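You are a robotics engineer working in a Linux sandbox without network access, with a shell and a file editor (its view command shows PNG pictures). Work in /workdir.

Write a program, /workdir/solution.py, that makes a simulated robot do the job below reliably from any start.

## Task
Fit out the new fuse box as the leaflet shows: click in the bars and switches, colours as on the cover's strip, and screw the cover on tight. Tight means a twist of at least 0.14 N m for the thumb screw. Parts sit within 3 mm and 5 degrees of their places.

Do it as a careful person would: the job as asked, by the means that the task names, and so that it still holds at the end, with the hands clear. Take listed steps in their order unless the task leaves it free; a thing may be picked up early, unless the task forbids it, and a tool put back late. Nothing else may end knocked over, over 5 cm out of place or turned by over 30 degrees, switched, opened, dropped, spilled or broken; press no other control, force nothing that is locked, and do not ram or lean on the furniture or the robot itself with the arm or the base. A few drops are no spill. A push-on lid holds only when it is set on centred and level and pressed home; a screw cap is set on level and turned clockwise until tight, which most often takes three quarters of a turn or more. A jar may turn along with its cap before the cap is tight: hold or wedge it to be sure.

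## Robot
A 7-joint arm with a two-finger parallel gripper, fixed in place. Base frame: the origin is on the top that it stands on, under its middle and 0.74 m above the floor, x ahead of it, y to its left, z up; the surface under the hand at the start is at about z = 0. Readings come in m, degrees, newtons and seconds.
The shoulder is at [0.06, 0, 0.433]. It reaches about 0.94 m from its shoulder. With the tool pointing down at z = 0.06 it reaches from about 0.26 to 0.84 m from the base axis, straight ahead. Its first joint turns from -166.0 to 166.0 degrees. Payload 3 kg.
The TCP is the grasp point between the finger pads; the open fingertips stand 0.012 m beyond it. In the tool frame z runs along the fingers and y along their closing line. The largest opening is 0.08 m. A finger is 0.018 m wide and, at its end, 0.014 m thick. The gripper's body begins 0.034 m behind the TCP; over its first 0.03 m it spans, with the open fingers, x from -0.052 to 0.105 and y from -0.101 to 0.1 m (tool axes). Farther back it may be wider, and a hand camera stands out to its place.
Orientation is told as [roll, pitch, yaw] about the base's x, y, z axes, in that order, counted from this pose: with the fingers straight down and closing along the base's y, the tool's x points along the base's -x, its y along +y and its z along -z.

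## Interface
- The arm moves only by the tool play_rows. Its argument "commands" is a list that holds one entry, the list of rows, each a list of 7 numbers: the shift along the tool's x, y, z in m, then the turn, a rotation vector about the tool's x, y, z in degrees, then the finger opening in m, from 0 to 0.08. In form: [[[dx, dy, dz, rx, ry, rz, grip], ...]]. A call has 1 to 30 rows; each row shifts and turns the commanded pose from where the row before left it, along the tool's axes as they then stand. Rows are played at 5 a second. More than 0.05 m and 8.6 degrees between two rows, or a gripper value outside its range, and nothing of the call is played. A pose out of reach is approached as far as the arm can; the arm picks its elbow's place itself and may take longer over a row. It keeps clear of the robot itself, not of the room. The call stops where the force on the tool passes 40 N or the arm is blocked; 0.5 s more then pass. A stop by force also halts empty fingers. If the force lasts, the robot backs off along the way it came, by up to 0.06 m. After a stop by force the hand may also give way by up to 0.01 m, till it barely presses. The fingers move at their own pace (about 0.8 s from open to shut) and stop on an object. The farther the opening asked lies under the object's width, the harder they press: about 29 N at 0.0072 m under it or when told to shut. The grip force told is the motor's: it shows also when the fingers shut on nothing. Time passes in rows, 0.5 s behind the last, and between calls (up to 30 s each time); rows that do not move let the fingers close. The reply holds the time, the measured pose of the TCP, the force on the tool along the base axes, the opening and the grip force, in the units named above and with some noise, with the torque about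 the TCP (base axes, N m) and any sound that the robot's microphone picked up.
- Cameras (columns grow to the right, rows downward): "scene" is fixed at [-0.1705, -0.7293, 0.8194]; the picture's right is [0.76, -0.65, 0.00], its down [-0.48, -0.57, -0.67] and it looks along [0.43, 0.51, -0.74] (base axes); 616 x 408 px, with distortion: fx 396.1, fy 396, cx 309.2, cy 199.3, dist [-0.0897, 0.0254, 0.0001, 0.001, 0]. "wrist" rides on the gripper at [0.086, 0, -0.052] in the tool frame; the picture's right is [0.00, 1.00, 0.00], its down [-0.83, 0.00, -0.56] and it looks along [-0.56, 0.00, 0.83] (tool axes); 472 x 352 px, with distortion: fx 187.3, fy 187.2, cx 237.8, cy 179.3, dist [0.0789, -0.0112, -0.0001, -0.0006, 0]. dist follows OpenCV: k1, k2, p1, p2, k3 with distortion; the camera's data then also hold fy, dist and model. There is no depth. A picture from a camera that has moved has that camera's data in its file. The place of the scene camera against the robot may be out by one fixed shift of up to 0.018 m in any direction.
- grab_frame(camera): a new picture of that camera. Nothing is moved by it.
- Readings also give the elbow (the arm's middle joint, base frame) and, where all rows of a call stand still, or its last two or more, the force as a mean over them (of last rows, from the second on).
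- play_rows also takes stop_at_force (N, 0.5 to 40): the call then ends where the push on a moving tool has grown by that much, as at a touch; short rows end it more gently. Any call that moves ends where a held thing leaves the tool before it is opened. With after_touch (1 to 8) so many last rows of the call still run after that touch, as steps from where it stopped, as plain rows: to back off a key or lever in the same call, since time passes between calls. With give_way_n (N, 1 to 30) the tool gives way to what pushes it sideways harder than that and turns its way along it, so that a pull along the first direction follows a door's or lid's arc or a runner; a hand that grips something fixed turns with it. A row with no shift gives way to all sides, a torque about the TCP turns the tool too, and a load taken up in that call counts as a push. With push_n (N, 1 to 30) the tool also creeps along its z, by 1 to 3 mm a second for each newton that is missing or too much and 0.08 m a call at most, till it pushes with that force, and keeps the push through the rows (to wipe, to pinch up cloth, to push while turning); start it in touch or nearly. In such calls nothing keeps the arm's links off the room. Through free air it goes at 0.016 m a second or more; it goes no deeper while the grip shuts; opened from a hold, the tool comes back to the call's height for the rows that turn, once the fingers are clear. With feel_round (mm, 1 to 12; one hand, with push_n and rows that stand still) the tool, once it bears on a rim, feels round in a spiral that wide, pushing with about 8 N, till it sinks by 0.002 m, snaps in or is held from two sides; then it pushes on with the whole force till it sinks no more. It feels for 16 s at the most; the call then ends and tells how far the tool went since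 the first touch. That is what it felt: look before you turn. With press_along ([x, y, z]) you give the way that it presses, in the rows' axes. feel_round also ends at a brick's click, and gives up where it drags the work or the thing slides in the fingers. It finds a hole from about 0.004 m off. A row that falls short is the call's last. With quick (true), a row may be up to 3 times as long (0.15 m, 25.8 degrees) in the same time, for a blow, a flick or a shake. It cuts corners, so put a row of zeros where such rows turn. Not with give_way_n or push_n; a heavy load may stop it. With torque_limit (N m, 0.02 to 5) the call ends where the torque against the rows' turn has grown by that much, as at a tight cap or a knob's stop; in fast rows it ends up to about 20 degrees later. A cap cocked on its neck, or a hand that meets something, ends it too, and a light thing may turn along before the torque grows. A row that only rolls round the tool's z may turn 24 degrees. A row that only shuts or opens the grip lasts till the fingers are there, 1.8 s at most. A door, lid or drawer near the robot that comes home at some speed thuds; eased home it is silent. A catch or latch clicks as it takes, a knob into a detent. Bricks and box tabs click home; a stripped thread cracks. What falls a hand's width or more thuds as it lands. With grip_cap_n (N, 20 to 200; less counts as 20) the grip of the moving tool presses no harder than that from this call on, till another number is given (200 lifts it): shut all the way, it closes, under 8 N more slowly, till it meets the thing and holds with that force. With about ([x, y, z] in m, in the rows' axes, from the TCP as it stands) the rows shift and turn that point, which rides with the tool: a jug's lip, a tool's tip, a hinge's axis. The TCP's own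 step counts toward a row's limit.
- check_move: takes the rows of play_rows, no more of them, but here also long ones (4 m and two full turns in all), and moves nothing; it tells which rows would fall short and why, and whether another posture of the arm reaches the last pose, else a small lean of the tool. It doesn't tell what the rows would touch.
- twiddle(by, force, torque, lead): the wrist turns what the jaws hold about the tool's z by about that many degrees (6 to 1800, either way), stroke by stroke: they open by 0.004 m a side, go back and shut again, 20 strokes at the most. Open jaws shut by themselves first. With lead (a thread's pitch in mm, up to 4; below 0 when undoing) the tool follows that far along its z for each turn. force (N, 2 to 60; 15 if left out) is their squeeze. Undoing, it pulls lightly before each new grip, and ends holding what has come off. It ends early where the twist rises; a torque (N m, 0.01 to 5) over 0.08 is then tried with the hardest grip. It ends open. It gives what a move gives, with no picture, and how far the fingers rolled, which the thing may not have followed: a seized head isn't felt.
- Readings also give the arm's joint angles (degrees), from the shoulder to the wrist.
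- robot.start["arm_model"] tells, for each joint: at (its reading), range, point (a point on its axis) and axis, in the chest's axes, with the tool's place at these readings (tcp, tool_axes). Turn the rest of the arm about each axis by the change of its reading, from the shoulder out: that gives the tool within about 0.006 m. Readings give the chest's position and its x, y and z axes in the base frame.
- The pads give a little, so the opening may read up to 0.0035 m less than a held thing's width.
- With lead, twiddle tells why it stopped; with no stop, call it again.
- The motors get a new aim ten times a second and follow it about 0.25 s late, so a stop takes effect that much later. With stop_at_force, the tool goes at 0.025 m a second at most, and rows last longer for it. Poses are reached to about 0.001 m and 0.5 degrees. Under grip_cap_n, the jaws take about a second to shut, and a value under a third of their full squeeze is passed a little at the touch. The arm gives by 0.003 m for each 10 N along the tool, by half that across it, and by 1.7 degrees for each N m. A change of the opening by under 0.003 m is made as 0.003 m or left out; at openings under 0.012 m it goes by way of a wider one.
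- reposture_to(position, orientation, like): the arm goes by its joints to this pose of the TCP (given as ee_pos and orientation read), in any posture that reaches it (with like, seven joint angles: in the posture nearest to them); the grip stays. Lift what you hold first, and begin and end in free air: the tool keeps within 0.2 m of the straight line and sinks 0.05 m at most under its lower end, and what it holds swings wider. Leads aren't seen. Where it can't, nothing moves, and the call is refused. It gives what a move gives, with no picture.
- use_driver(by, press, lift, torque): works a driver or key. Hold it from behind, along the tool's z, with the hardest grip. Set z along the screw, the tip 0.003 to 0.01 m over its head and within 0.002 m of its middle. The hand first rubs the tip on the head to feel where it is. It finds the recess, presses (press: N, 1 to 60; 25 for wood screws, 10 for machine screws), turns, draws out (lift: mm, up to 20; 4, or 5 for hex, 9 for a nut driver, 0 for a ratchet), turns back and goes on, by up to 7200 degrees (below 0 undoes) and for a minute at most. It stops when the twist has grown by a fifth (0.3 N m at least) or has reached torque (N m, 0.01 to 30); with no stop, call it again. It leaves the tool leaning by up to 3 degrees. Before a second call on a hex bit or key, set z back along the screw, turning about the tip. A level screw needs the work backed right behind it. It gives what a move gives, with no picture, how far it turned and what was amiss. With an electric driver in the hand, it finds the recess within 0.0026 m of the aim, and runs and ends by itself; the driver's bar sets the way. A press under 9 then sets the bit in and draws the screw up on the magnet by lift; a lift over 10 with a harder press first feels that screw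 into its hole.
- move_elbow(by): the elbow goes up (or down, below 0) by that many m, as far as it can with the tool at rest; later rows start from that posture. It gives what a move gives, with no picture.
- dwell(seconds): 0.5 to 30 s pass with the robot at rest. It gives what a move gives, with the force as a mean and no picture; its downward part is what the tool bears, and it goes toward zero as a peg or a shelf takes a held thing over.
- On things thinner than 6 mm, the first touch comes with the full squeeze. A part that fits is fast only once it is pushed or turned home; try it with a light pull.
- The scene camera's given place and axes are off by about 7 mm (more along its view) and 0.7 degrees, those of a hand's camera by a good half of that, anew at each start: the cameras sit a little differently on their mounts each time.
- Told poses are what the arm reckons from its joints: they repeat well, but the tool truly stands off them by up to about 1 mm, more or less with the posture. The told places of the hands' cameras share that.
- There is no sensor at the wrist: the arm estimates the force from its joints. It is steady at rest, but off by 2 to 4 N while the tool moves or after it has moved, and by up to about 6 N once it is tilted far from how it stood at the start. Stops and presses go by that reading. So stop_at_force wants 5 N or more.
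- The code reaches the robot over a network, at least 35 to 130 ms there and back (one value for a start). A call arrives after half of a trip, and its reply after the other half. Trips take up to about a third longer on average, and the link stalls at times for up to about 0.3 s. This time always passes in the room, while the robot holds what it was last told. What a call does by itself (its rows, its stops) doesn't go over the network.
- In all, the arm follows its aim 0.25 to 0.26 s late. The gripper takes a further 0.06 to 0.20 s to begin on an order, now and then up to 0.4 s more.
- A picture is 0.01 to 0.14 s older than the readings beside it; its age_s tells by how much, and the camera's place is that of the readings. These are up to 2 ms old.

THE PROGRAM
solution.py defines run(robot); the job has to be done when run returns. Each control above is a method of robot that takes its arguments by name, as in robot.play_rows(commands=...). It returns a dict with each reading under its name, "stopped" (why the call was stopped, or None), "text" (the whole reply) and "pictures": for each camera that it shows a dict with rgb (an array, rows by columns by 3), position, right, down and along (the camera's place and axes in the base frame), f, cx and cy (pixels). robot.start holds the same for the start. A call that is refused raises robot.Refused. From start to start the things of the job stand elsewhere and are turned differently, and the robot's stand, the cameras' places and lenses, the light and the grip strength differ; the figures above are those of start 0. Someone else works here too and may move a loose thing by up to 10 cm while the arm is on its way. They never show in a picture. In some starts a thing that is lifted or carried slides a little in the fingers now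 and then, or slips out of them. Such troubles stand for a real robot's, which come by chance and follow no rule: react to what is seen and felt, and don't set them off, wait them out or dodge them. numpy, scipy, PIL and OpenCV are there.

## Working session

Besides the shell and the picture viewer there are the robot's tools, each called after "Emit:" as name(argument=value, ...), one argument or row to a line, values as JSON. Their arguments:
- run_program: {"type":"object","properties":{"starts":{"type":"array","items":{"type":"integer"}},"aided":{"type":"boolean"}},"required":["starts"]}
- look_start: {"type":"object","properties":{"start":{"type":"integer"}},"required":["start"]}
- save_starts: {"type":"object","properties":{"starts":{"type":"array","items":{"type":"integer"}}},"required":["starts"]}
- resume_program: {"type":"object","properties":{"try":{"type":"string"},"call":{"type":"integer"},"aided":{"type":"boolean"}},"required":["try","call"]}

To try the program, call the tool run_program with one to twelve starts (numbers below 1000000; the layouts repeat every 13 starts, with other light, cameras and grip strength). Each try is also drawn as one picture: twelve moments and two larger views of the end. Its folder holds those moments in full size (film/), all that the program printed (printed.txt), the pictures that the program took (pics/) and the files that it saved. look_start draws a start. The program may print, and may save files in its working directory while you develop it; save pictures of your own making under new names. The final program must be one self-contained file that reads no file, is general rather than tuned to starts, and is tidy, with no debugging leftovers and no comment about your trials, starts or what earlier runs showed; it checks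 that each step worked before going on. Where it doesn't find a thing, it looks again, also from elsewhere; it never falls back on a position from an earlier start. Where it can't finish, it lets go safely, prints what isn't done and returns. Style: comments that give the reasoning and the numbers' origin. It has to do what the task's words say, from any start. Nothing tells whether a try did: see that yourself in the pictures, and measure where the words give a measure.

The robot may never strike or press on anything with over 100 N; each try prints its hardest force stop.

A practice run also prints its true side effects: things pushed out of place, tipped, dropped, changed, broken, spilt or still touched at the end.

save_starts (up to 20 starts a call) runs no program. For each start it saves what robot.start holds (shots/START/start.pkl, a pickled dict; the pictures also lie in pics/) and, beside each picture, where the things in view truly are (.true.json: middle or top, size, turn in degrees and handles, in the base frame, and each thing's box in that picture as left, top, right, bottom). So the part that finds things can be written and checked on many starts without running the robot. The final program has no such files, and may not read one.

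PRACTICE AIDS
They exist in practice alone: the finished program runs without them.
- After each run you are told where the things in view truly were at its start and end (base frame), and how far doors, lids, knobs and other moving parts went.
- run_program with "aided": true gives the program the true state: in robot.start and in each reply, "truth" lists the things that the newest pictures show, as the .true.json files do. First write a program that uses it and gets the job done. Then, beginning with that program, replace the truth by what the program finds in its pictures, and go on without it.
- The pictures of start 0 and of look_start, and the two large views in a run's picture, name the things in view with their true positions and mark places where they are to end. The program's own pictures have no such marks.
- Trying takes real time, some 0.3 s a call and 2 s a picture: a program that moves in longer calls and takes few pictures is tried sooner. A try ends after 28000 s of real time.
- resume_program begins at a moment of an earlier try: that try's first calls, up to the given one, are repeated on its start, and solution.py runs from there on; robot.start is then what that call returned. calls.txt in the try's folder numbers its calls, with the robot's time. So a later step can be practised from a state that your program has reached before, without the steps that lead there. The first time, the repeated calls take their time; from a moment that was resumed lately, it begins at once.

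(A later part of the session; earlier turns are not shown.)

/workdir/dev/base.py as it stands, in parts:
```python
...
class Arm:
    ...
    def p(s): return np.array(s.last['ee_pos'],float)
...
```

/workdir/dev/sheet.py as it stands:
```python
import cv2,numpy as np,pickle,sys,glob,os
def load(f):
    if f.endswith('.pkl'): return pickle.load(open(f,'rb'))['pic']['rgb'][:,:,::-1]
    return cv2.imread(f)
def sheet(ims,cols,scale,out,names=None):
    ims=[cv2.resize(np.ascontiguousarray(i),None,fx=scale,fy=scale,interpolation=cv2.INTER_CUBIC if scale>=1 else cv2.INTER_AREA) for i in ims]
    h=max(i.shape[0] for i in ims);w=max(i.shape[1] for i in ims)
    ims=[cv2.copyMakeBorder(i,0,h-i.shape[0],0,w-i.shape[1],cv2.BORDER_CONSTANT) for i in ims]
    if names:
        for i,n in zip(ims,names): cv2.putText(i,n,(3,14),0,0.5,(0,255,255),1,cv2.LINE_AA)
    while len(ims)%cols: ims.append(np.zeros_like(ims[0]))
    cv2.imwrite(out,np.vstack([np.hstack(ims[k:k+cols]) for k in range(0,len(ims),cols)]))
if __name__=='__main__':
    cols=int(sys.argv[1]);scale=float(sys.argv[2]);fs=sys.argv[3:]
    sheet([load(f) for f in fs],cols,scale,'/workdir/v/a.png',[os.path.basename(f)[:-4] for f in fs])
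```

View /workdir/v/b.png

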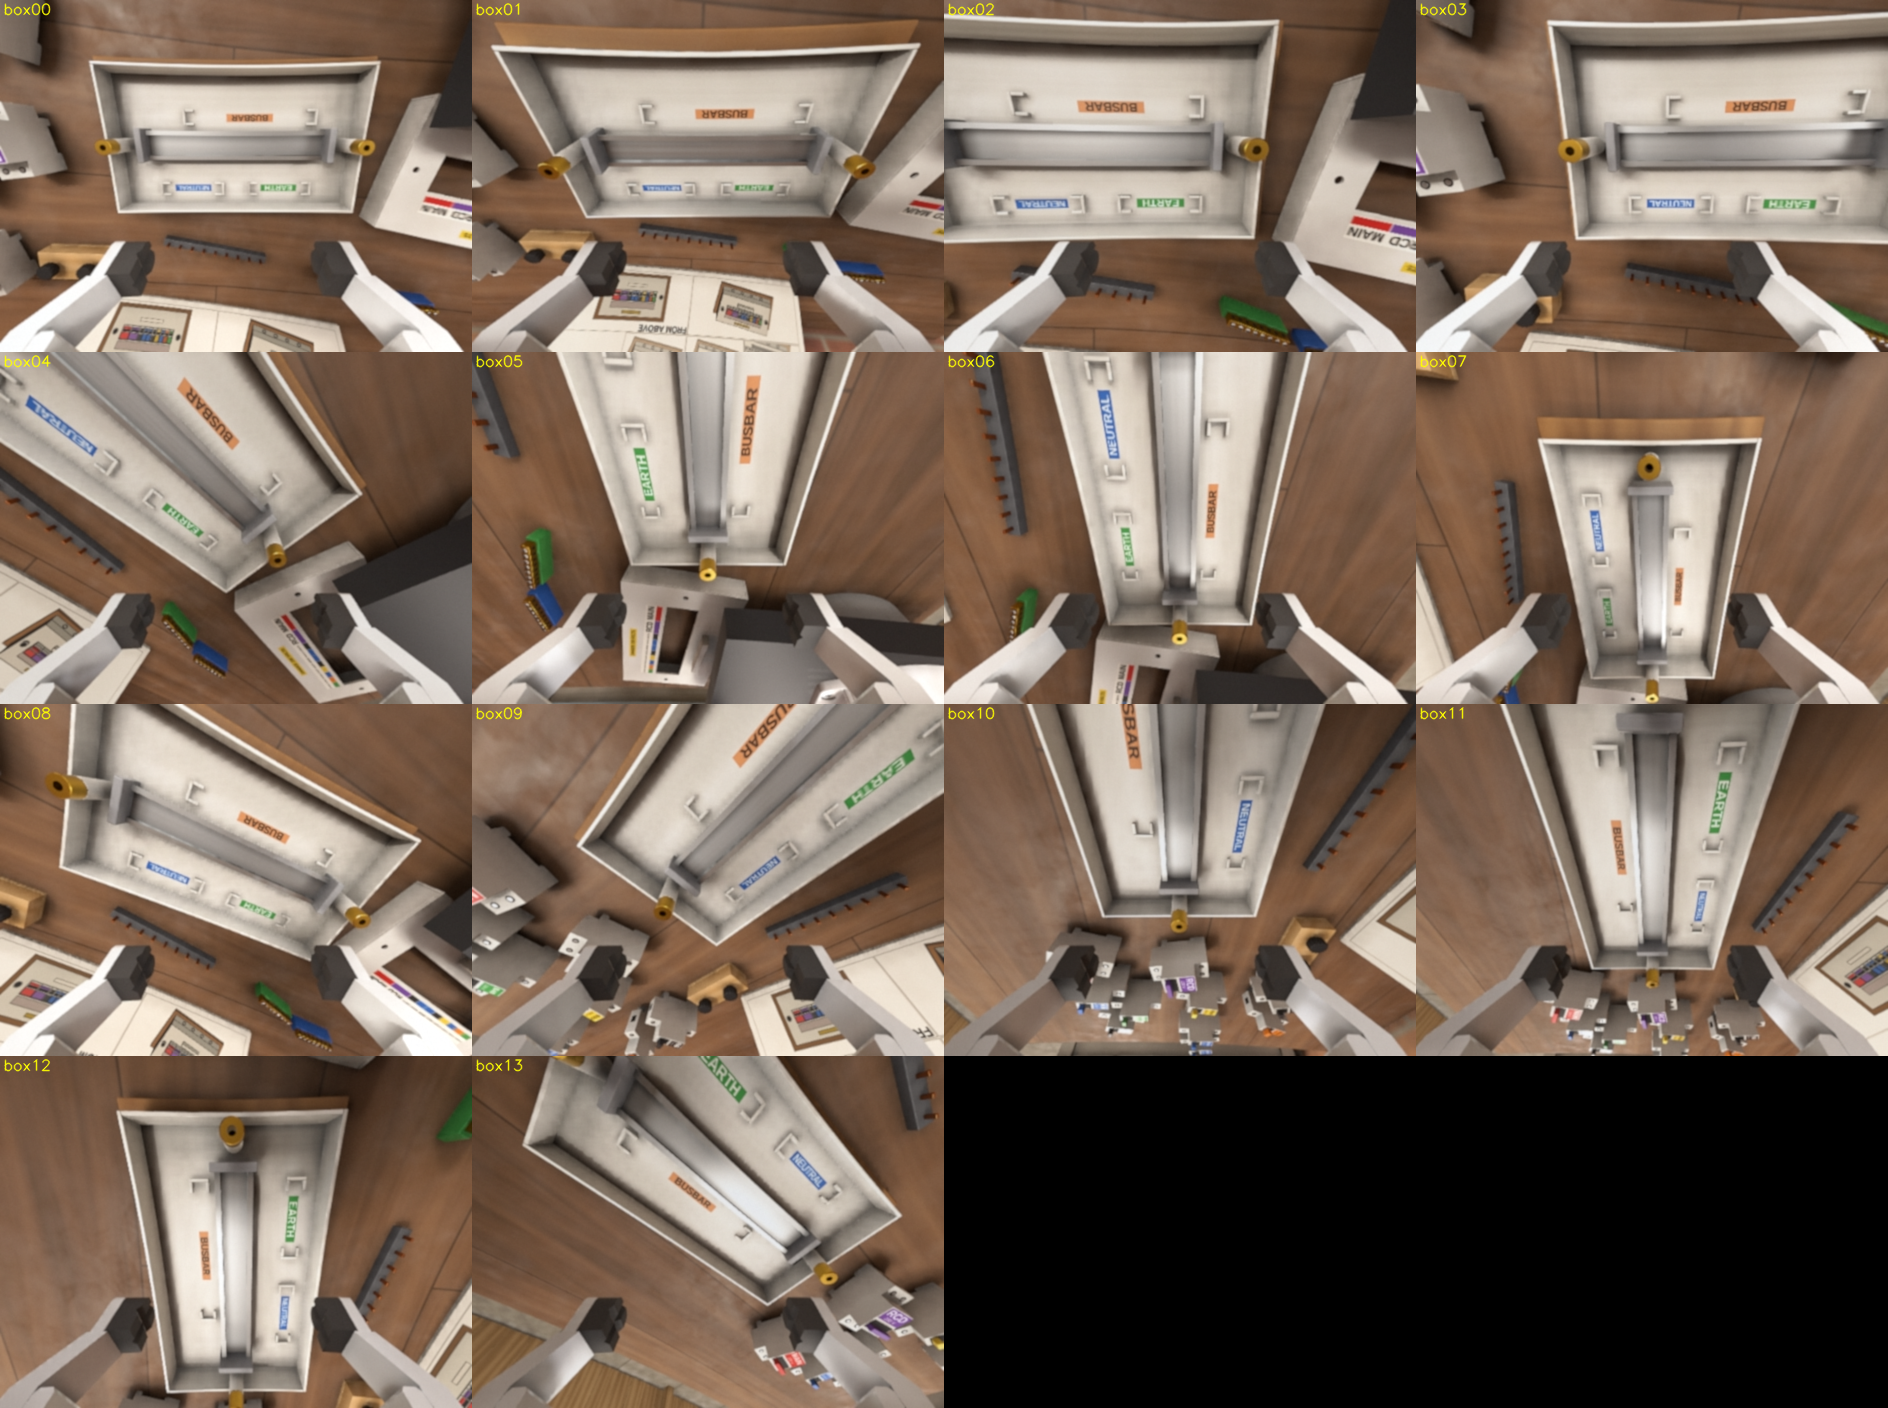

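View /workdir/v/a.png

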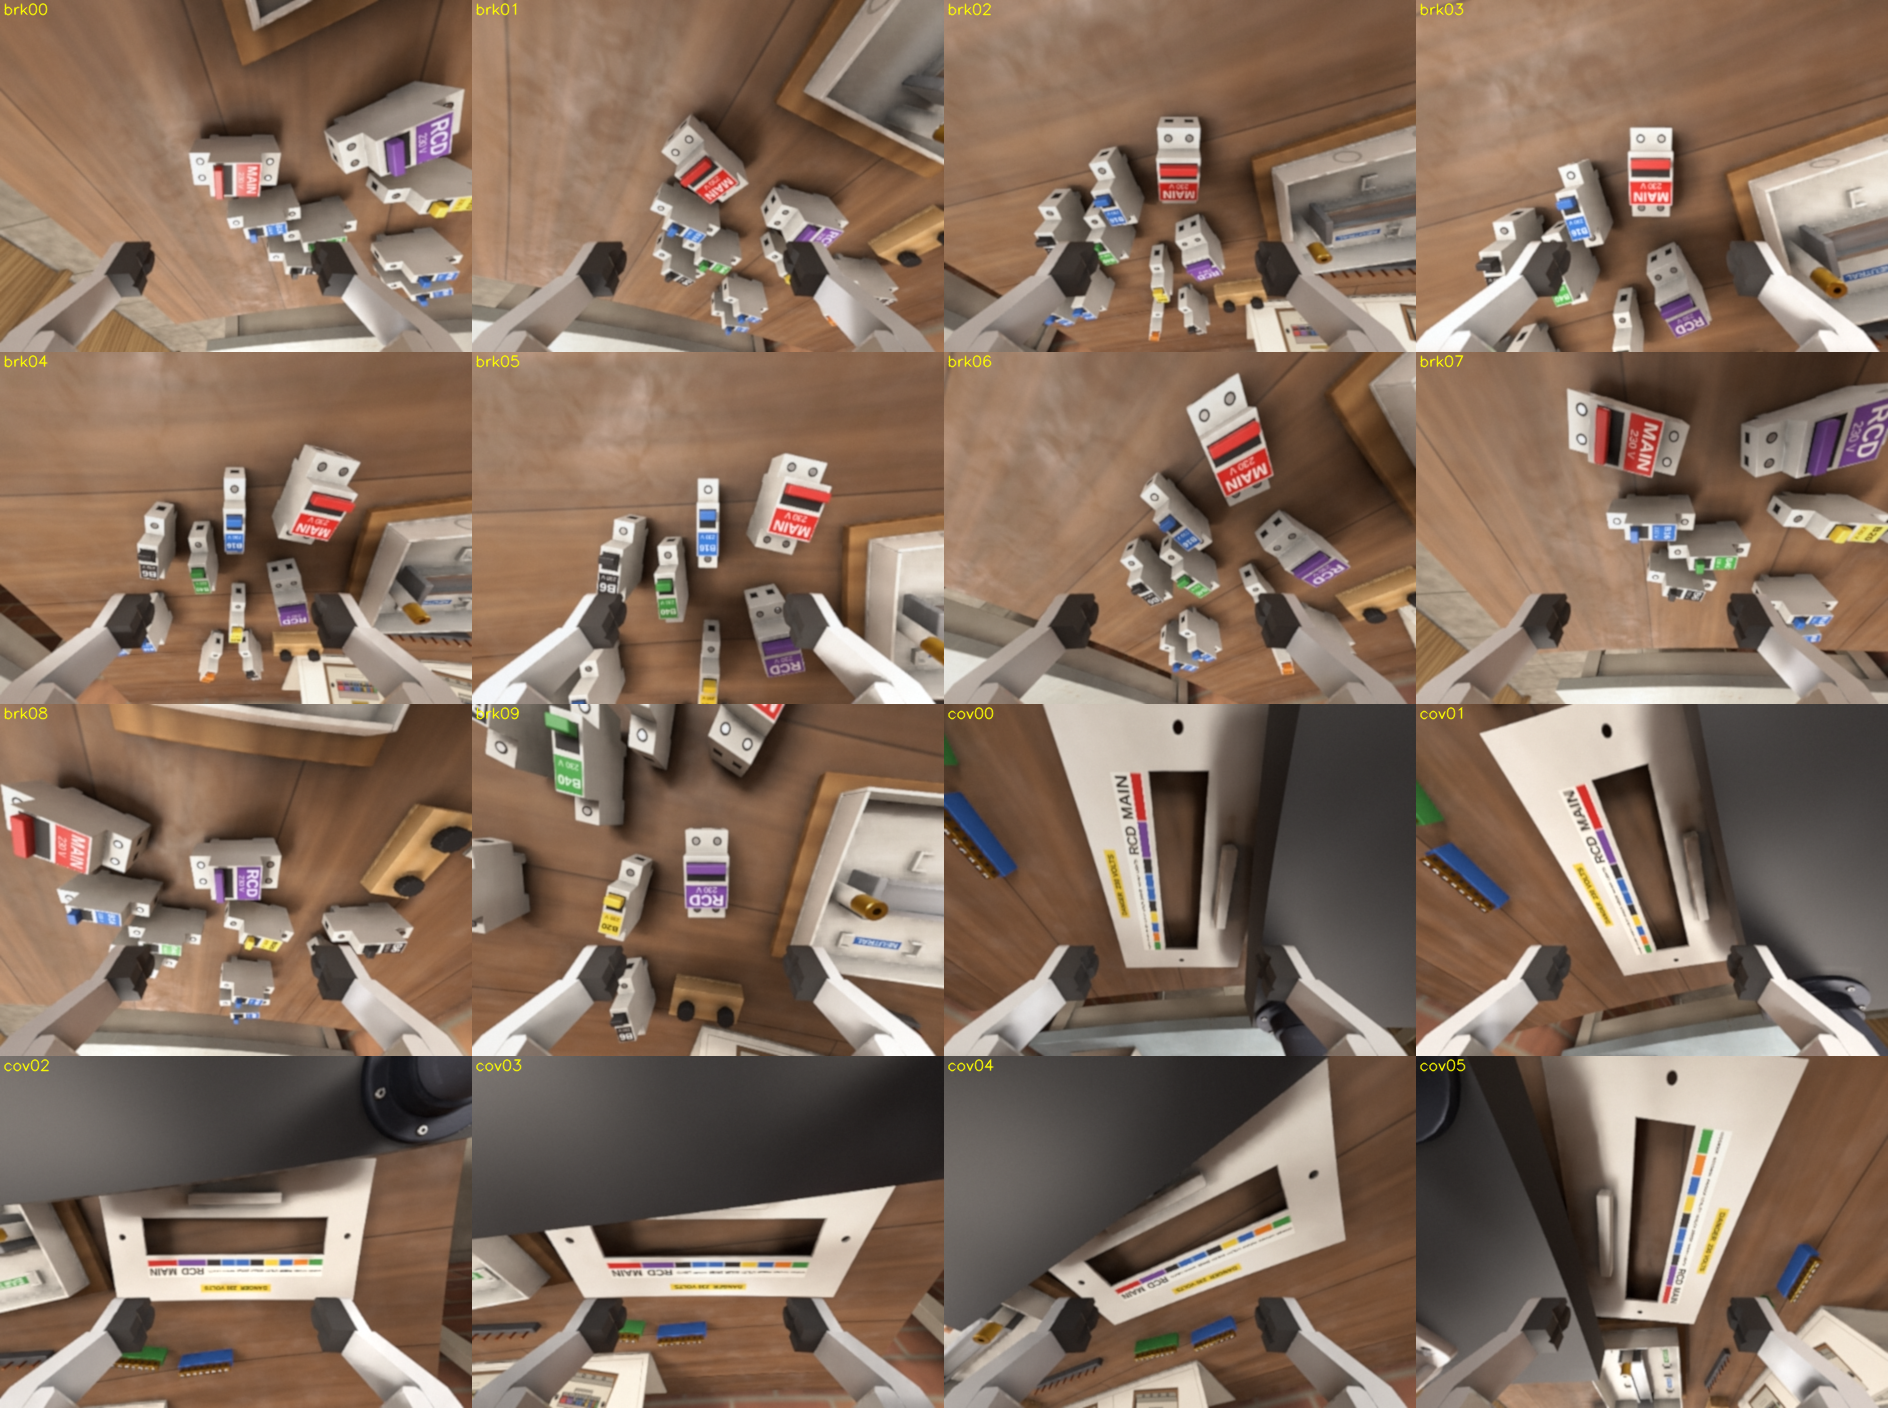

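```bash
cd /workdir; cat > dev/vis0.py <<'EOF'
import numpy as np, cv2, pickle, glob, math
from scipy.spatial.transform import Rotation as Rot
from scipy.optimize import least_squares
def RZ(a): return Rot.from_euler('z',a,degrees=True).as_matrix()
class V:
    def __init__(s,f):
        d=pickle.load(open(f,'rb')); p=d['pic']; s.d=d; s.name=f.split('/')[-1][:-4]
        s.rgb=p['rgb']; s.c0=np.array(p['position'],float)
        R=np.array([p['right'],p['down'],p['along']],float).T
        u,_,vt=np.linalg.svd(R); s.R0=u@vt
        s.K=np.array([[p['f'],0,p['cx']],[0,p['fy'],p['cy']],[0,0,1.]]); s.D=np.array(p['dist'],float)
        s.set(np.zeros(6))
    def set(s,h):
        s.c=s.c0+s.R0@h[:3]; s.R=s.R0@Rot.from_rotvec(h[3:6]).as_matrix()
    def proj(s,P):
        q=(np.asarray(P,float)-s.c)@s.R; z=np.maximum(q[...,2],1e-3); x=q[...,0]/z;y=q[...,1]/z
        r2=np.minimum(x*x+y*y,4);k1,k2,p1,p2,_=s.D; f=1+k1*r2+k2*r2*r2
        return np.stack([s.K[0,0]*(x*f+2*p1*x*y+p2*(r2+2*x*x))+s.K[0,2],s.K[1,1]*(y*f+p1*(r2+2*y*y)+2*p2*x*y)+s.K[1,2]],-1)
    def ray(s,uv):
        n=cv2.undistortPointsIter(np.array(uv,float).reshape(-1,1,2),s.K,s.D,None,None,(3,30,1e-9)).reshape(-1,2)
        return np.c_[n,np.ones(len(n))]@s.R.T
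    def plane(s,uv,z):
        d=s.ray(uv); return s.c+d*((z-s.c[2])/d[:,2])[:,None]
    def ortho(s,o,ax,ay,xr,yr,res):
        X,Y=np.meshgrid(np.arange(xr[0],xr[1],res),np.arange(yr[1],yr[0],-res))
        uv=s.proj(o+X[...,None]*ax+Y[...,None]*ay).astype(np.float32)
        return cv2.remap(s.rgb,uv[...,0],uv[...,1],cv2.INTER_CUBIC)
def grid(im,xr,yr,res,step=0.01):
    im=np.ascontiguousarray(im[:,:,::-1]); o=im.copy()
    for x in np.arange(math.ceil(xr[0]/step)*step,xr[1],step):
        u=int(round((x-xr[0])/res)); cv2.line(o,(u,0),(u,im.shape[0]),(255,255,0),1)
    for y in np.arange(math.ceil(yr[0]/step)*step,yr[1],step):
        v=int(round((yr[1]-y)/res)); cv2.line(o,(0,v),(im.shape[1],v),(255,255,0),1)
    im=cv2.addWeighted(im,.75,o,.25,0)
    for x in np.arange(math.ceil(xr[0]/step)*step,xr[1],step):
        cv2.putText(im,f'{x*1000:.0f}',(int((x-xr[0])/res)-8,10),0,.35,(0,0,255),1,cv2.LINE_AA)
    for y in np.arange(math.ceil(yr[0]/step)*step,yr[1],step):
        cv2.putText(im,f'{y*1000:.0f}',(0,int((yr[1]-y)/res)+4),0,.35,(0,0,255),1,cv2.LINE_AA)
    return im
EOF
cat > dev/c1.py <<'EOF'
import sys; sys.path.insert(0,'/workdir/dev')
from vis0 import *
vs=[V(f) for f in sorted(glob.glob('/workdir/runs/005_start11/box*.pkl'))]
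B=RZ(5);o=np.array([.338,.251,0])
pts0=np.array([[-.13,0,.076],[.13,0,.076],[-.05,.055,.012],[.05,.055,.012],[-.02,-.035,.012]])@B.T+o
obs=[]
for i,v in enumerate(vs):
    hsv=cv2.cvtColor(v.rgb,cv2.COLOR_RGB2HSV).astype(int); H,S,Vv=hsv[...,0],hsv[...,1],hsv[...,2]
    uv=v.proj(pts0)
    for j in range(5):
        if j<2:
            m=(H>15)&(H<30)&(S>140)&(Vv>110)
            m=m.astype(np.uint8); cs,hi=cv2.findContours(m,cv2.RETR_CCOMP,cv2.CHAIN_APPROX_NONE)
            c=[c for c,h in zip(cs,hi[0]) if h[3]>=0 and cv2.contourArea(c)>12] if hi is not None else []
            c=[k for k in c if Vv[tuple(np.round(k.mean((0,1))[::-1]).astype(int))]<80]
        else:
            m=[(H>40)&(H<85)&(S>50),(H>95)&(H<125)&(S>50),(H>5)&(H<16)&(S>90)&(Vv>170)][j-2].astype(np.uint8)
            m=cv2.morphologyEx(m,cv2.MORPH_CLOSE,np.ones((3,3)))
            cs,_=cv2.findContours(m,cv2.RETR_EXTERNAL,cv2.CHAIN_APPROX_NONE)
            c=[k for k in cs if cv2.contourArea(k)>100 and k[:,0,1].min()>1 and k[:,0,0].min()>1 and k[:,0,0].max()<470]
        best=None
        for k in c:
            z=pts0[j,2]; P=v.plane(k[:,0].astype(float),z)
            cen=np.array(cv2.minAreaRect((P[:,:2]*1000).astype(np.float32))[0])/1000
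            q=v.proj(np.r_[cen,z])
            if np.linalg.norm(q-uv[j])<22: obs.append((i,j,q))
print(len(obs))
def res(x):
    for v in vs: v.set(x[:6])
    P=x[6:].reshape(-1,3)
    return np.concatenate([vs[i].proj(P[j])-q for i,j,q in obs])
r=least_squares(res,np.r_[np.zeros(6),pts0.ravel()],loss='soft_l1',f_scale=.5,x_scale=.001)
print(r.x[:3]*1000,np.degrees(r.x[3:6]),np.median(abs(r.fun)),abs(r.fun).max())
P=r.x[6:].reshape(-1,3);print(P); print((P-o)@B*1000)
np.save('/workdir/dev/h11.npy',r.x[:6])
c=(P[0]+P[1])/2;c[2]=0;yaw=np.degrees(np.arctan2(*(P[1]-P[0])[[1,0]]));print(c,yaw);B=RZ(yaw)
print((P-c)@B*1000)
xr=(-.18,.18);yr=(-.11,.11)
cv2.imwrite('/workdir/v/a.png',np.vstack([grid(vs[2].ortho(c+[0,0,P[2:,2].mean()],B[:,0],B[:,1],xr,yr,.00025),xr,yr,.00025)]))
EOF
python3 dev/c1.py
```

```text
43
[2.26390582 2.08475296 4.33054013] [0.29850579 0.09897219 0.03846828] 0.2601825215133644 22.59784811384168
[[0.20570751 0.23903605 0.07775343]
 [0.47084507 0.26272462 0.07736096]
 [0.27339616 0.30534962 0.01904177]
 [0.3926101  0.3161569  0.01883793]
 [0.31646868 0.21263312 0.00108068]]
[[-1.32831805e+02 -3.88373984e-01  7.77534309e+01]
 [ 1.33361419e+02  1.01796872e-01  7.73609613e+01]
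 [-5.96211183e+01  5.97733944e+01  1.90417700e+01]
 [ 6.00810936e+01  6.01493779e+01  1.88379306e+01]
 [-2.47932830e+01 -3.63443055e+01  1.08067987e+00]]
[0.33827629 0.25088034 0.        ] 5.105504899964236
[[-1.33096838e+02  2.10936767e-15  7.77534309e+01]
 [ 1.33096838e+02  3.09480276e-15  7.73609613e+01]
 [-5.97754929e+01  6.00268558e+01  1.90417700e+01]
 [ 5.99272085e+01  6.01824181e+01  1.88379306e+01]
 [-2.51247084e+01 -3.61548134e+01  1.08067987e+00]]
```

View /workdir/v/a.png

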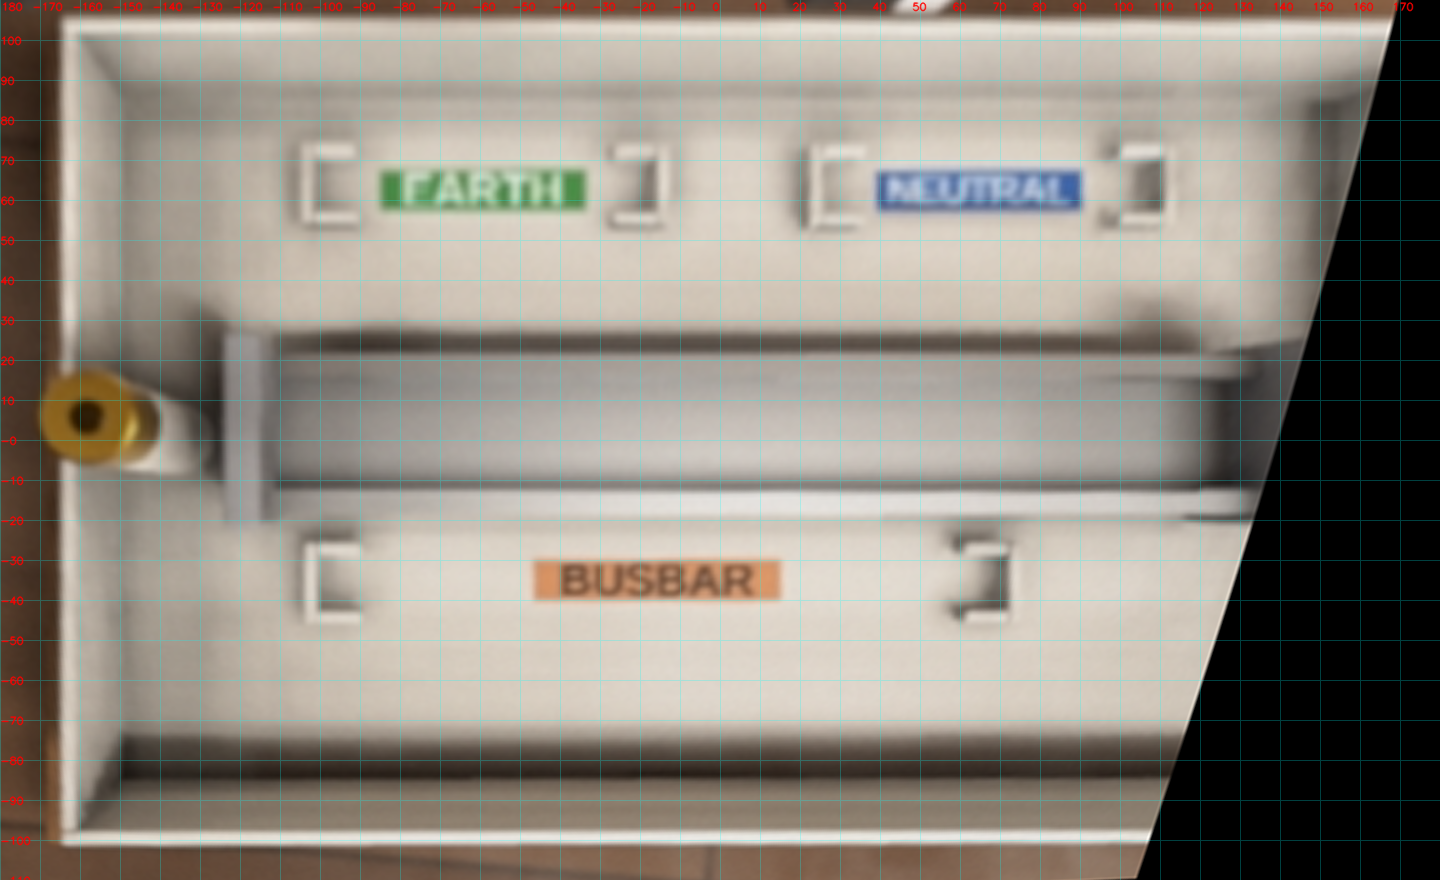

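```bash
cd /workdir; cat >> dev/vis0.py <<'EOF'
def seg(a,b,n=None):
    return (np.array(a,float),np.array(b,float),n)
def rect(x0,x1,y0,y1,z):
    return [seg((x0,y0,z),(x1,y0,z)),seg((x1,y0,z),(x1,y1,z)),seg((x1,y1,z),(x0,y1,z)),seg((x0,y1,z),(x0,y0,z))]
def circ(x,y,z,r,n=12):
    t=np.linspace(0,2*np.pi,n+1); r=r/np.cos(np.pi/n); P=np.c_[x+r*np.cos(t),y+r*np.sin(t),np.full(n+1,z)]
    return [seg(P[i],P[i+1],1) for i in range(n)]
def counts(E,sp): return [e[2] or max(1,int(np.linalg.norm(e[1]-e[0])/sp)) for e in E]
def sample(E,ns):
    P=[];T=[]
    for (a,b,_),n in zip(E,ns):
        t=(np.arange(n)+.5)/n; t=.5+(t-.5)*.92
        P.append(a+t[:,None]*(b-a)); T.append(np.tile((b-a)/np.linalg.norm(b-a),(n,1)))
    return np.vstack(P),np.vstack(T)
def hidden(c,P,solids,eps=.4):
    d=c-P; L=np.linalg.norm(d,axis=1,keepdims=True); d=d/L; d[abs(d)<1e-9]=1e-9
    S=np.array(solids,float).reshape(-1,3,2); lo=S[:,:,0]+eps*.25; hi=S[:,:,1]-eps*.25
    t0=(lo[None]-P[:,None])/d[:,None]; t1=(hi[None]-P[:,None])/d[:,None]
    tn=np.minimum(t0,t1).max(2); tf=np.maximum(t0,t1).min(2)
    return ((tf>np.maximum(tn,eps))).any(1)
def handmask(uv):
    u,v=uv[:,0],uv[:,1]
    return (v>228)&((u<175)|(u>300))|(v>330)
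def search(v,uv,nrm,r):
    if not hasattr(v,'f'): v.f=(v.rgb.astype(np.float32)/255)
    s=np.arange(-r-1.5,r+1.51,.5); t=np.c_[-nrm[:,1],nrm[:,0]]
    prof=0
    for k in (-1,0,1):
        q=(uv[:,None]+s[None,:,None]*nrm[:,None]+k*t[:,None]).astype(np.float32)
        prof=prof+cv2.remap(v.f,q[...,0],q[...,1],cv2.INTER_CUBIC)/3
    g=np.linalg.norm(prof[:,2:]-prof[:,:-2],axis=2); s=s[1:-1]
    pk=(g[:,1:-1]>=g[:,2:])&(g[:,1:-1]>g[:,:-2]); sc=np.where(pk,g[:,1:-1]*np.exp(-.5*(s[1:-1]/(r*.6))**2),0)
    i=sc.argmax(1)+1; k=np.arange(len(i)); a,b,c=g[k,i-1],g[k,i],g[k,i+1]
    off=s[i]+.25*(a-c)/np.minimum(a-2*b+c,-1e-6)
    return off,np.where(sc.max(1)>0,b,0)
def fit(vs,model,par,free,pose,h,radii=(5,4,3,2,2),fit_h=False,sp=4,thr=.04,fit_pose=(0,1,3),extra=None):
    """par in mm; pose=(x,y,z,yaw) in mm/deg"""
    par=dict(par);pose=np.array(pose,float);h=np.array(h,float);fp=list(fit_pose)
    ns=counts(model(par)[0],sp)
    def unpack(x):
        p=dict(par);p.update(zip(free,x[:len(free)]));po=pose.copy();po[fp]=x[len(free):len(free)+len(fp)]
        return p,po,(x[-6:]*np.r_[[1e-3]*3,[np.pi/180]*3] if fit_h else h)
    x=np.r_[[par[k] for k in free],pose[fp],h/np.r_[[1e-3]*3,[np.pi/180]*3] if fit_h else []];x0=x.copy()
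    for r in radii:
        p,po,hh=unpack(x);E,S=model(p);P,T=sample(E,ns);R=RZ(po[3]);W=(P@R.T+po[:3])/1000;obs=[]
        for v in vs:
            v.set(hh);uv=v.proj(W);t=v.proj(W+T@R.T*1e-3)-uv;tl=np.linalg.norm(t,axis=1);n=np.c_[t[:,1],-t[:,0]]/np.maximum(tl,1e-9)[:,None]
            ok=~hidden((v.c*1000-po[:3])@R,P,S)&~handmask(uv)&(uv>4).all(1)&(uv[:,0]<467)&(uv[:,1]<347)&(((W-v.c)@v.R)[:,2]>.02)&(tl>.2)
            i=np.nonzero(ok)[0]
            if len(i)==0: obs.append((i,uv[i],n[i]));continue
            off,g=search(v,uv[i],n[i],r);k=g>thr;i=i[k];obs.append((i,uv[i]+off[k,None]*n[i],n[i]))
        def res(x):
            p,po,hh=unpack(x);P,_=sample(model(p)[0],ns);W=(P@RZ(po[3]).T+po[:3])/1000;o=[]
            for v,(i,q,n) in zip(vs,obs):
                v.set(hh);o.append(((v.proj(W[i])-q)*n).sum(1))
            return np.concatenate(o+[(x-x0)*.05])
        s=least_squares(res,x,loss='cauchy',f_scale=max(.4,r/5),max_nfev=12,diff_step=None);x=s.x
    p,po,hh=unpack(x);print('n',len(s.fun),'med',np.median(abs(s.fun)).round(3),'pose',po.round(2),'h',(hh[:3]*1000).round(2),np.degrees(hh[3:]).round(2))
    print({k:round(float(p[k]),2) for k in free})
    return p,po,hh
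def draw(v,model,p,po,sc=3,crop=None):
    E,S=model(p);P,T=sample(E,[max(3,n) for n in counts(E,1.5)]);R=RZ(po[3]);W=(P@R.T+po[:3])/1000
    uv=v.proj(W)[~hidden((v.c*1000-po[:3])@R,P,S)]
    im=cv2.resize(np.ascontiguousarray(v.rgb[:,:,::-1]),None,fx=sc,fy=sc,interpolation=cv2.INTER_CUBIC)
    for q in (uv+.5)*sc-.5: cv2.circle(im,(int(q[0]*8),int(q[1]*8)),7,(255,0,255),-1,cv2.LINE_AA,3)
    if crop:
        c=(np.median(uv,0)*sc).astype(int); im=cv2.getRectSubPix(im,(crop,crop),(float(c[0]),float(c[1])))
    return im
EOF
cat > dev/c2.py <<'EOF'
import sys; sys.path.insert(0,'/workdir/dev')
from vis0 import *
vs=[V(f) for f in sorted(glob.glob('/workdir/runs/005_start11/box*.pkl'))]
h=np.load('/workdir/dev/h11.npy')
def box(p):
    g=type('o',(),p);E=[];S=[]
    E+=rect(-g.ox,g.ox,-g.oy,g.oy,g.zr)+rect(-g.ix,g.ix,-g.iy,g.iy,g.zr)
    S+=[(-g.ox,-g.ix,-g.oy,g.oy,0,g.zr),(g.ix,g.ox,-g.oy,g.oy,0,g.zr),(-g.ox,g.ox,-g.oy,-g.iy,0,g.zr),(-g.ox,g.ox,g.iy,g.oy,0,g.zr)]
    E+=rect(-g.bx,g.bx,-g.by,g.by,g.zb)
    for s in (-1,1):
        E+=circ(s*g.px,0,g.zp,g.pr)+circ(s*g.px,0,g.zp,g.hr,8); S+=[(s*g.px-7,s*g.px+7,-7,7,0,g.zp)]
        E+=rect(s*g.lx-g.lw,s*g.lx+g.lw,g.ly-g.lh,g.ly+g.lh,g.zf)
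        a,b=sorted((s*g.s0,s*g.s1));E+=rect(a,b,-g.sy,g.sy,g.zs);S+=[(a,b,-g.sy,g.sy,0,g.zs)]
        E+=[seg((-105,s*g.r0,g.zt),(105,s*g.r0,g.zt)),seg((-105,s*g.r1,g.zt),(105,s*g.r1,g.zt))]
    E+=rect(g.ux-g.uw,g.ux+g.uw,g.uy-g.lh,g.uy+g.lh,g.zf);S+=[(-110,110,-g.r1,g.r1,g.zt-2,g.zt)]
    return E,S
par=dict(ox=150,oy=85,ix=147.5,iy=82.5,zr=48,bx=167.5,by=100,zb=15,px=133,zp=76,pr=8,hr=3,lx=60,lw=25,ly=60,lh=5,zf=17.6,s0=108.5,s1=117,sy=20,zs=48,r0=12.5,r1=17.5,zt=34,ux=-18,uw=30,uy=-34)
if __name__=='__main__':
    free=[k for k in par if k not in('zp',)]
    p,po,h=fit(vs,box,par,free,(338.3,250.9,1.5,5.1),h,radii=(6,5,4,3,2,2),fit_h=True,fit_pose=(0,1,2,3))
    np.save('/workdir/dev/h11b.npy',h);pickle.dump((p,po),open('/workdir/dev/boxpar.pkl','wb'))
    cv2.imwrite('/workdir/v/a.png',np.hstack([draw(vs[i],box,p,po,2) for i in (1,11)]))
EOF
python3 dev/c2.py
```

```text
n 8858 med 0.16 pose [338.13 250.84   0.54   5.11] h [2.97 1.38 5.32] [ 0.16 -0.1  -0.01]
{'ox': 150.27, 'oy': 85.23, 'ix': 150.27, 'iy': 85.23, 'zr': 45.33, 'bx': 167.44, 'by': 99.98, 'zb': 12.51, 'px': 133.11, 'pr': 7.57, 'hr': 2.53, 'lx': 60.05, 'lw': 24.79, 'ly': 60.11, 'lh': 4.85, 'zf': 17.89, 's0': 108.64, 's1': 115.95, 'sy': 19.75, 'zs': 48.85, 'r0': 12.57, 'r1': 17.7, 'zt': 35.42, 'ux': -17.98, 'uw': 29.84, 'uy': -34.04}
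```

View /workdir/v/a.png

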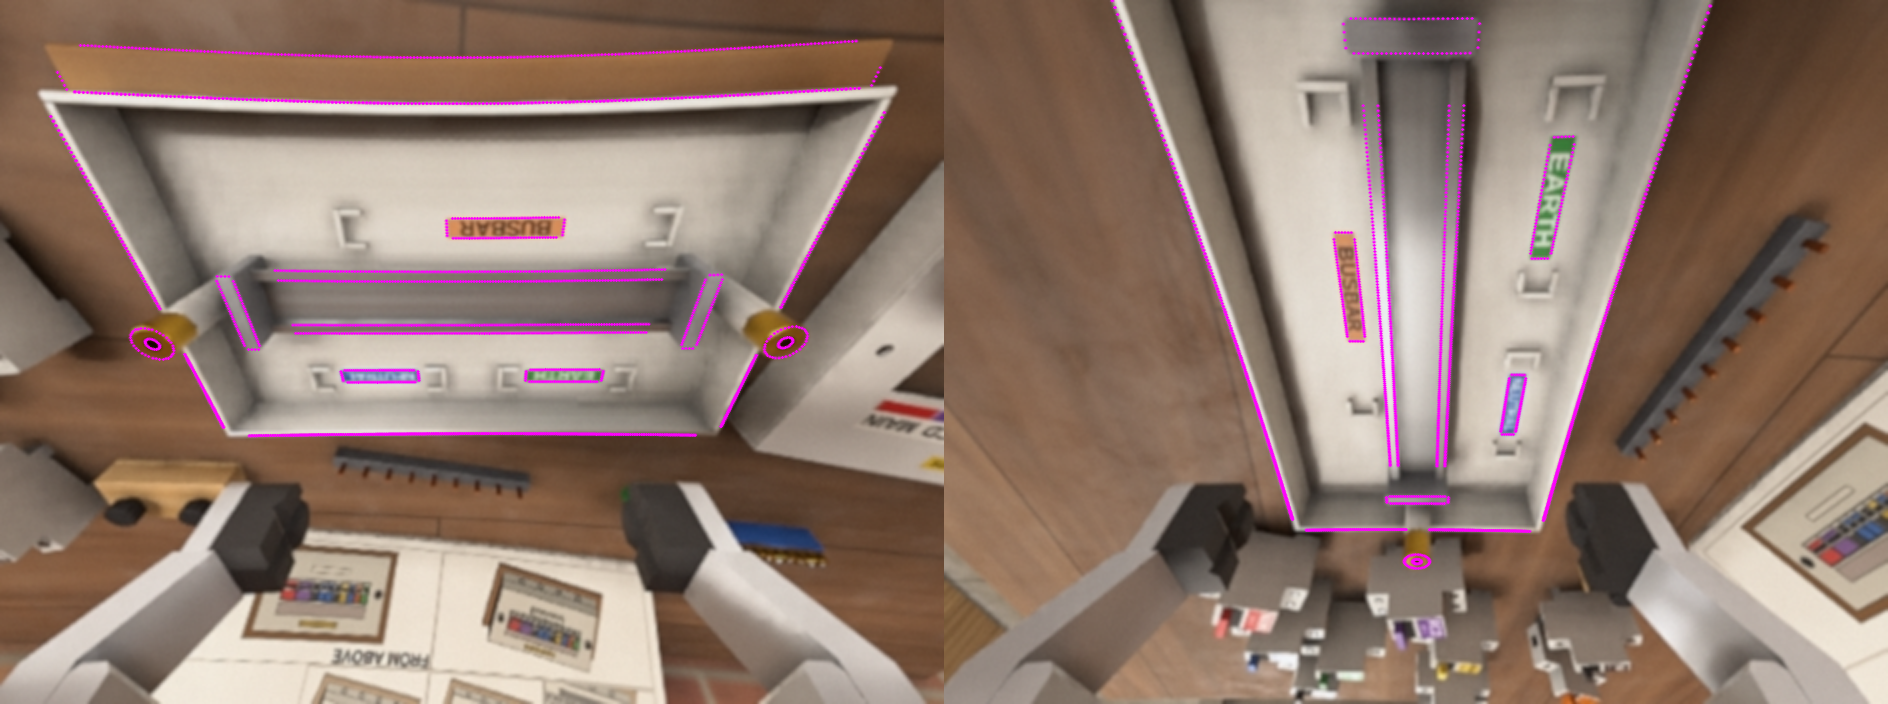

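```bash
cd /workdir; python3 - <<'EOF'
s=open('dev/vis0.py').read()
s=s.replace("def seg(a,b,n=None):\n    return (np.array(a,float),np.array(b,float),n)","def seg(a,b,n=None,pol=0):\n    return (np.array(a,float),np.array(b,float),n,pol)")
s=s.replace("def rect(x0,x1,y0,y1,z):\n    return [seg((x0,y0,z),(x1,y0,z)),seg((x1,y0,z),(x1,y1,z)),seg((x1,y1,z),(x0,y1,z)),seg((x0,y1,z),(x0,y0,z))]",
"def rect(x0,x1,y0,y1,z,pol=0):\n    c=[(x0,y0,z),(x1,y0,z),(x1,y1,z),(x0,y1,z)]\n    return [seg(c[i],c[(i+1)%4],None,pol) for i in range(4)]")
s=s.replace("def circ(x,y,z,r,n=12):","def circ(x,y,z,r,n=12,pol=0):").replace("seg(P[i],P[i+1],1)","seg(P[i],P[i+1],1,pol)")
s=s.replace("for (a,b,_),n in zip(E,ns)","for (a,b,_,_),n in zip(E,ns)")
s=s.replace("def search(v,uv,nrm,r):","def search(v,uv,nrm,r,pol):")
s=s.replace("g=np.linalg.norm(prof[:,2:]-prof[:,:-2],axis=2);","d=prof[:,2:]-prof[:,:-2]; g=np.linalg.norm(d,axis=2)*np.where(d.sum(2)*pol[:,None]<0,0,1);")
s=s.replace("    ns=counts(model(par)[0],sp)\n","    ns=counts(model(par)[0],sp);pol=np.repeat([e[3] for e in model(par)[0]],ns)\n").replace("search(v,uv[i],n[i],r)","search(v,uv[i],n[i],r,pol[i])")
open('dev/vis0.py','w').write(s)
s=open('dev/c2.py').read()
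s=s.replace("rect(-g.ox,g.ox,-g.oy,g.oy,g.zr)+rect(-g.ix,g.ix,-g.iy,g.iy,g.zr)","rect(-g.ox,g.ox,-g.oy,g.oy,g.zr,1)+rect(-g.ix,g.ix,-g.iy,g.iy,g.zr,-1)")
s=s.replace("    E+=rect(g.ux-","""    for cx,cy,L in ((-60,60,40),(60,60,40),(-18,-34,81)):
        for s in (-1,1):
            o=rect(cx-L-g.ce1,cx+L+g.ce1,cy-g.cw1,cy+g.cw1,g.zc,1)[2-s]; i=rect(cx-L-g.ce0,cx+L+g.ce0,cy-g.cw0,cy+g.cw0,g.zc,-1)[2-s]
            E+=[o,i]
            a,b=sorted((cx+s*(L-8),cx+s*L))
            E+=rect(a,b,cy-g.cw1,cy+g.cw1,g.zc,1)[::2]+rect(a,b,cy-g.cw0,cy+g.cw0,g.zc,-1)[::2]
    E+=rect(g.ux-""").replace("par=dict(","par=dict(ce0=.7,ce1=3,cw0=6.7,cw1=9,zc=24,")
s=s.replace("radii=(6,5,4,3,2,2)","radii=(4,3,3,2,2,2)").replace("ox=150,oy=85,ix=147.5,iy=82.5,zr=48","ox=150,oy=85,ix=147.5,iy=82.5,zr=47").replace("zb=15","zb=13")
open('dev/c2.py','w').write(s)
EOF
python3 dev/c2.py; python3 - <<'EOF'
import sys; sys.path.insert(0,'/workdir/dev')
from vis0 import *
from sheet import sheet
ims=[]
for n,c in (('brk00',(240,165)),('brk07',(235,175)),('brk05',(236,165)),('brk08',(100,120))):
    v=V(f'/workdir/runs/005_start11/{n}.pkl'); ims.append(cv2.getRectSubPix(np.ascontiguousarray(v.rgb[:,:,::-1]),(118,118),c))
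for n in ('sm00','sm01','sm03','sm05','sm07','sm08','sm09','sm10'):
    v=V(f'/workdir/runs/005_start11/{n}.pkl'); ims.append(cv2.getRectSubPix(np.ascontiguousarray(v.rgb[:,:,::-1]),(118,118),(238,165)))
sheet(ims,4,4,'/workdir/v/b.png')
EOF
```

```text
n 9842 med 0.194 pose [338.14 250.8    0.69   5.11] h [2.92 1.12 5.33] [ 0.06 -0.08 -0.  ]
{'ce0': 0.54, 'ce1': 3.39, 'cw0': 6.57, 'cw1': 9.35, 'zc': 22.27, 'ox': 150.26, 'oy': 85.16, 'ix': 146.94, 'iy': 82.05, 'zr': 45.22, 'bx': 167.21, 'by': 99.74, 'zb': 12.87, 'px': 133.03, 'pr': 7.56, 'hr': 2.52, 'lx': 60.0, 'lw': 24.77, 'ly': 60.1, 'lh': 4.85, 'zf': 17.95, 's0': 108.56, 's1': 115.86, 'sy': 19.7, 'zs': 48.89, 'r0': 12.51, 'r1': 17.67, 'zt': 35.6, 'ux': -17.99, 'uw': 29.82, 'uy': -33.94}
```

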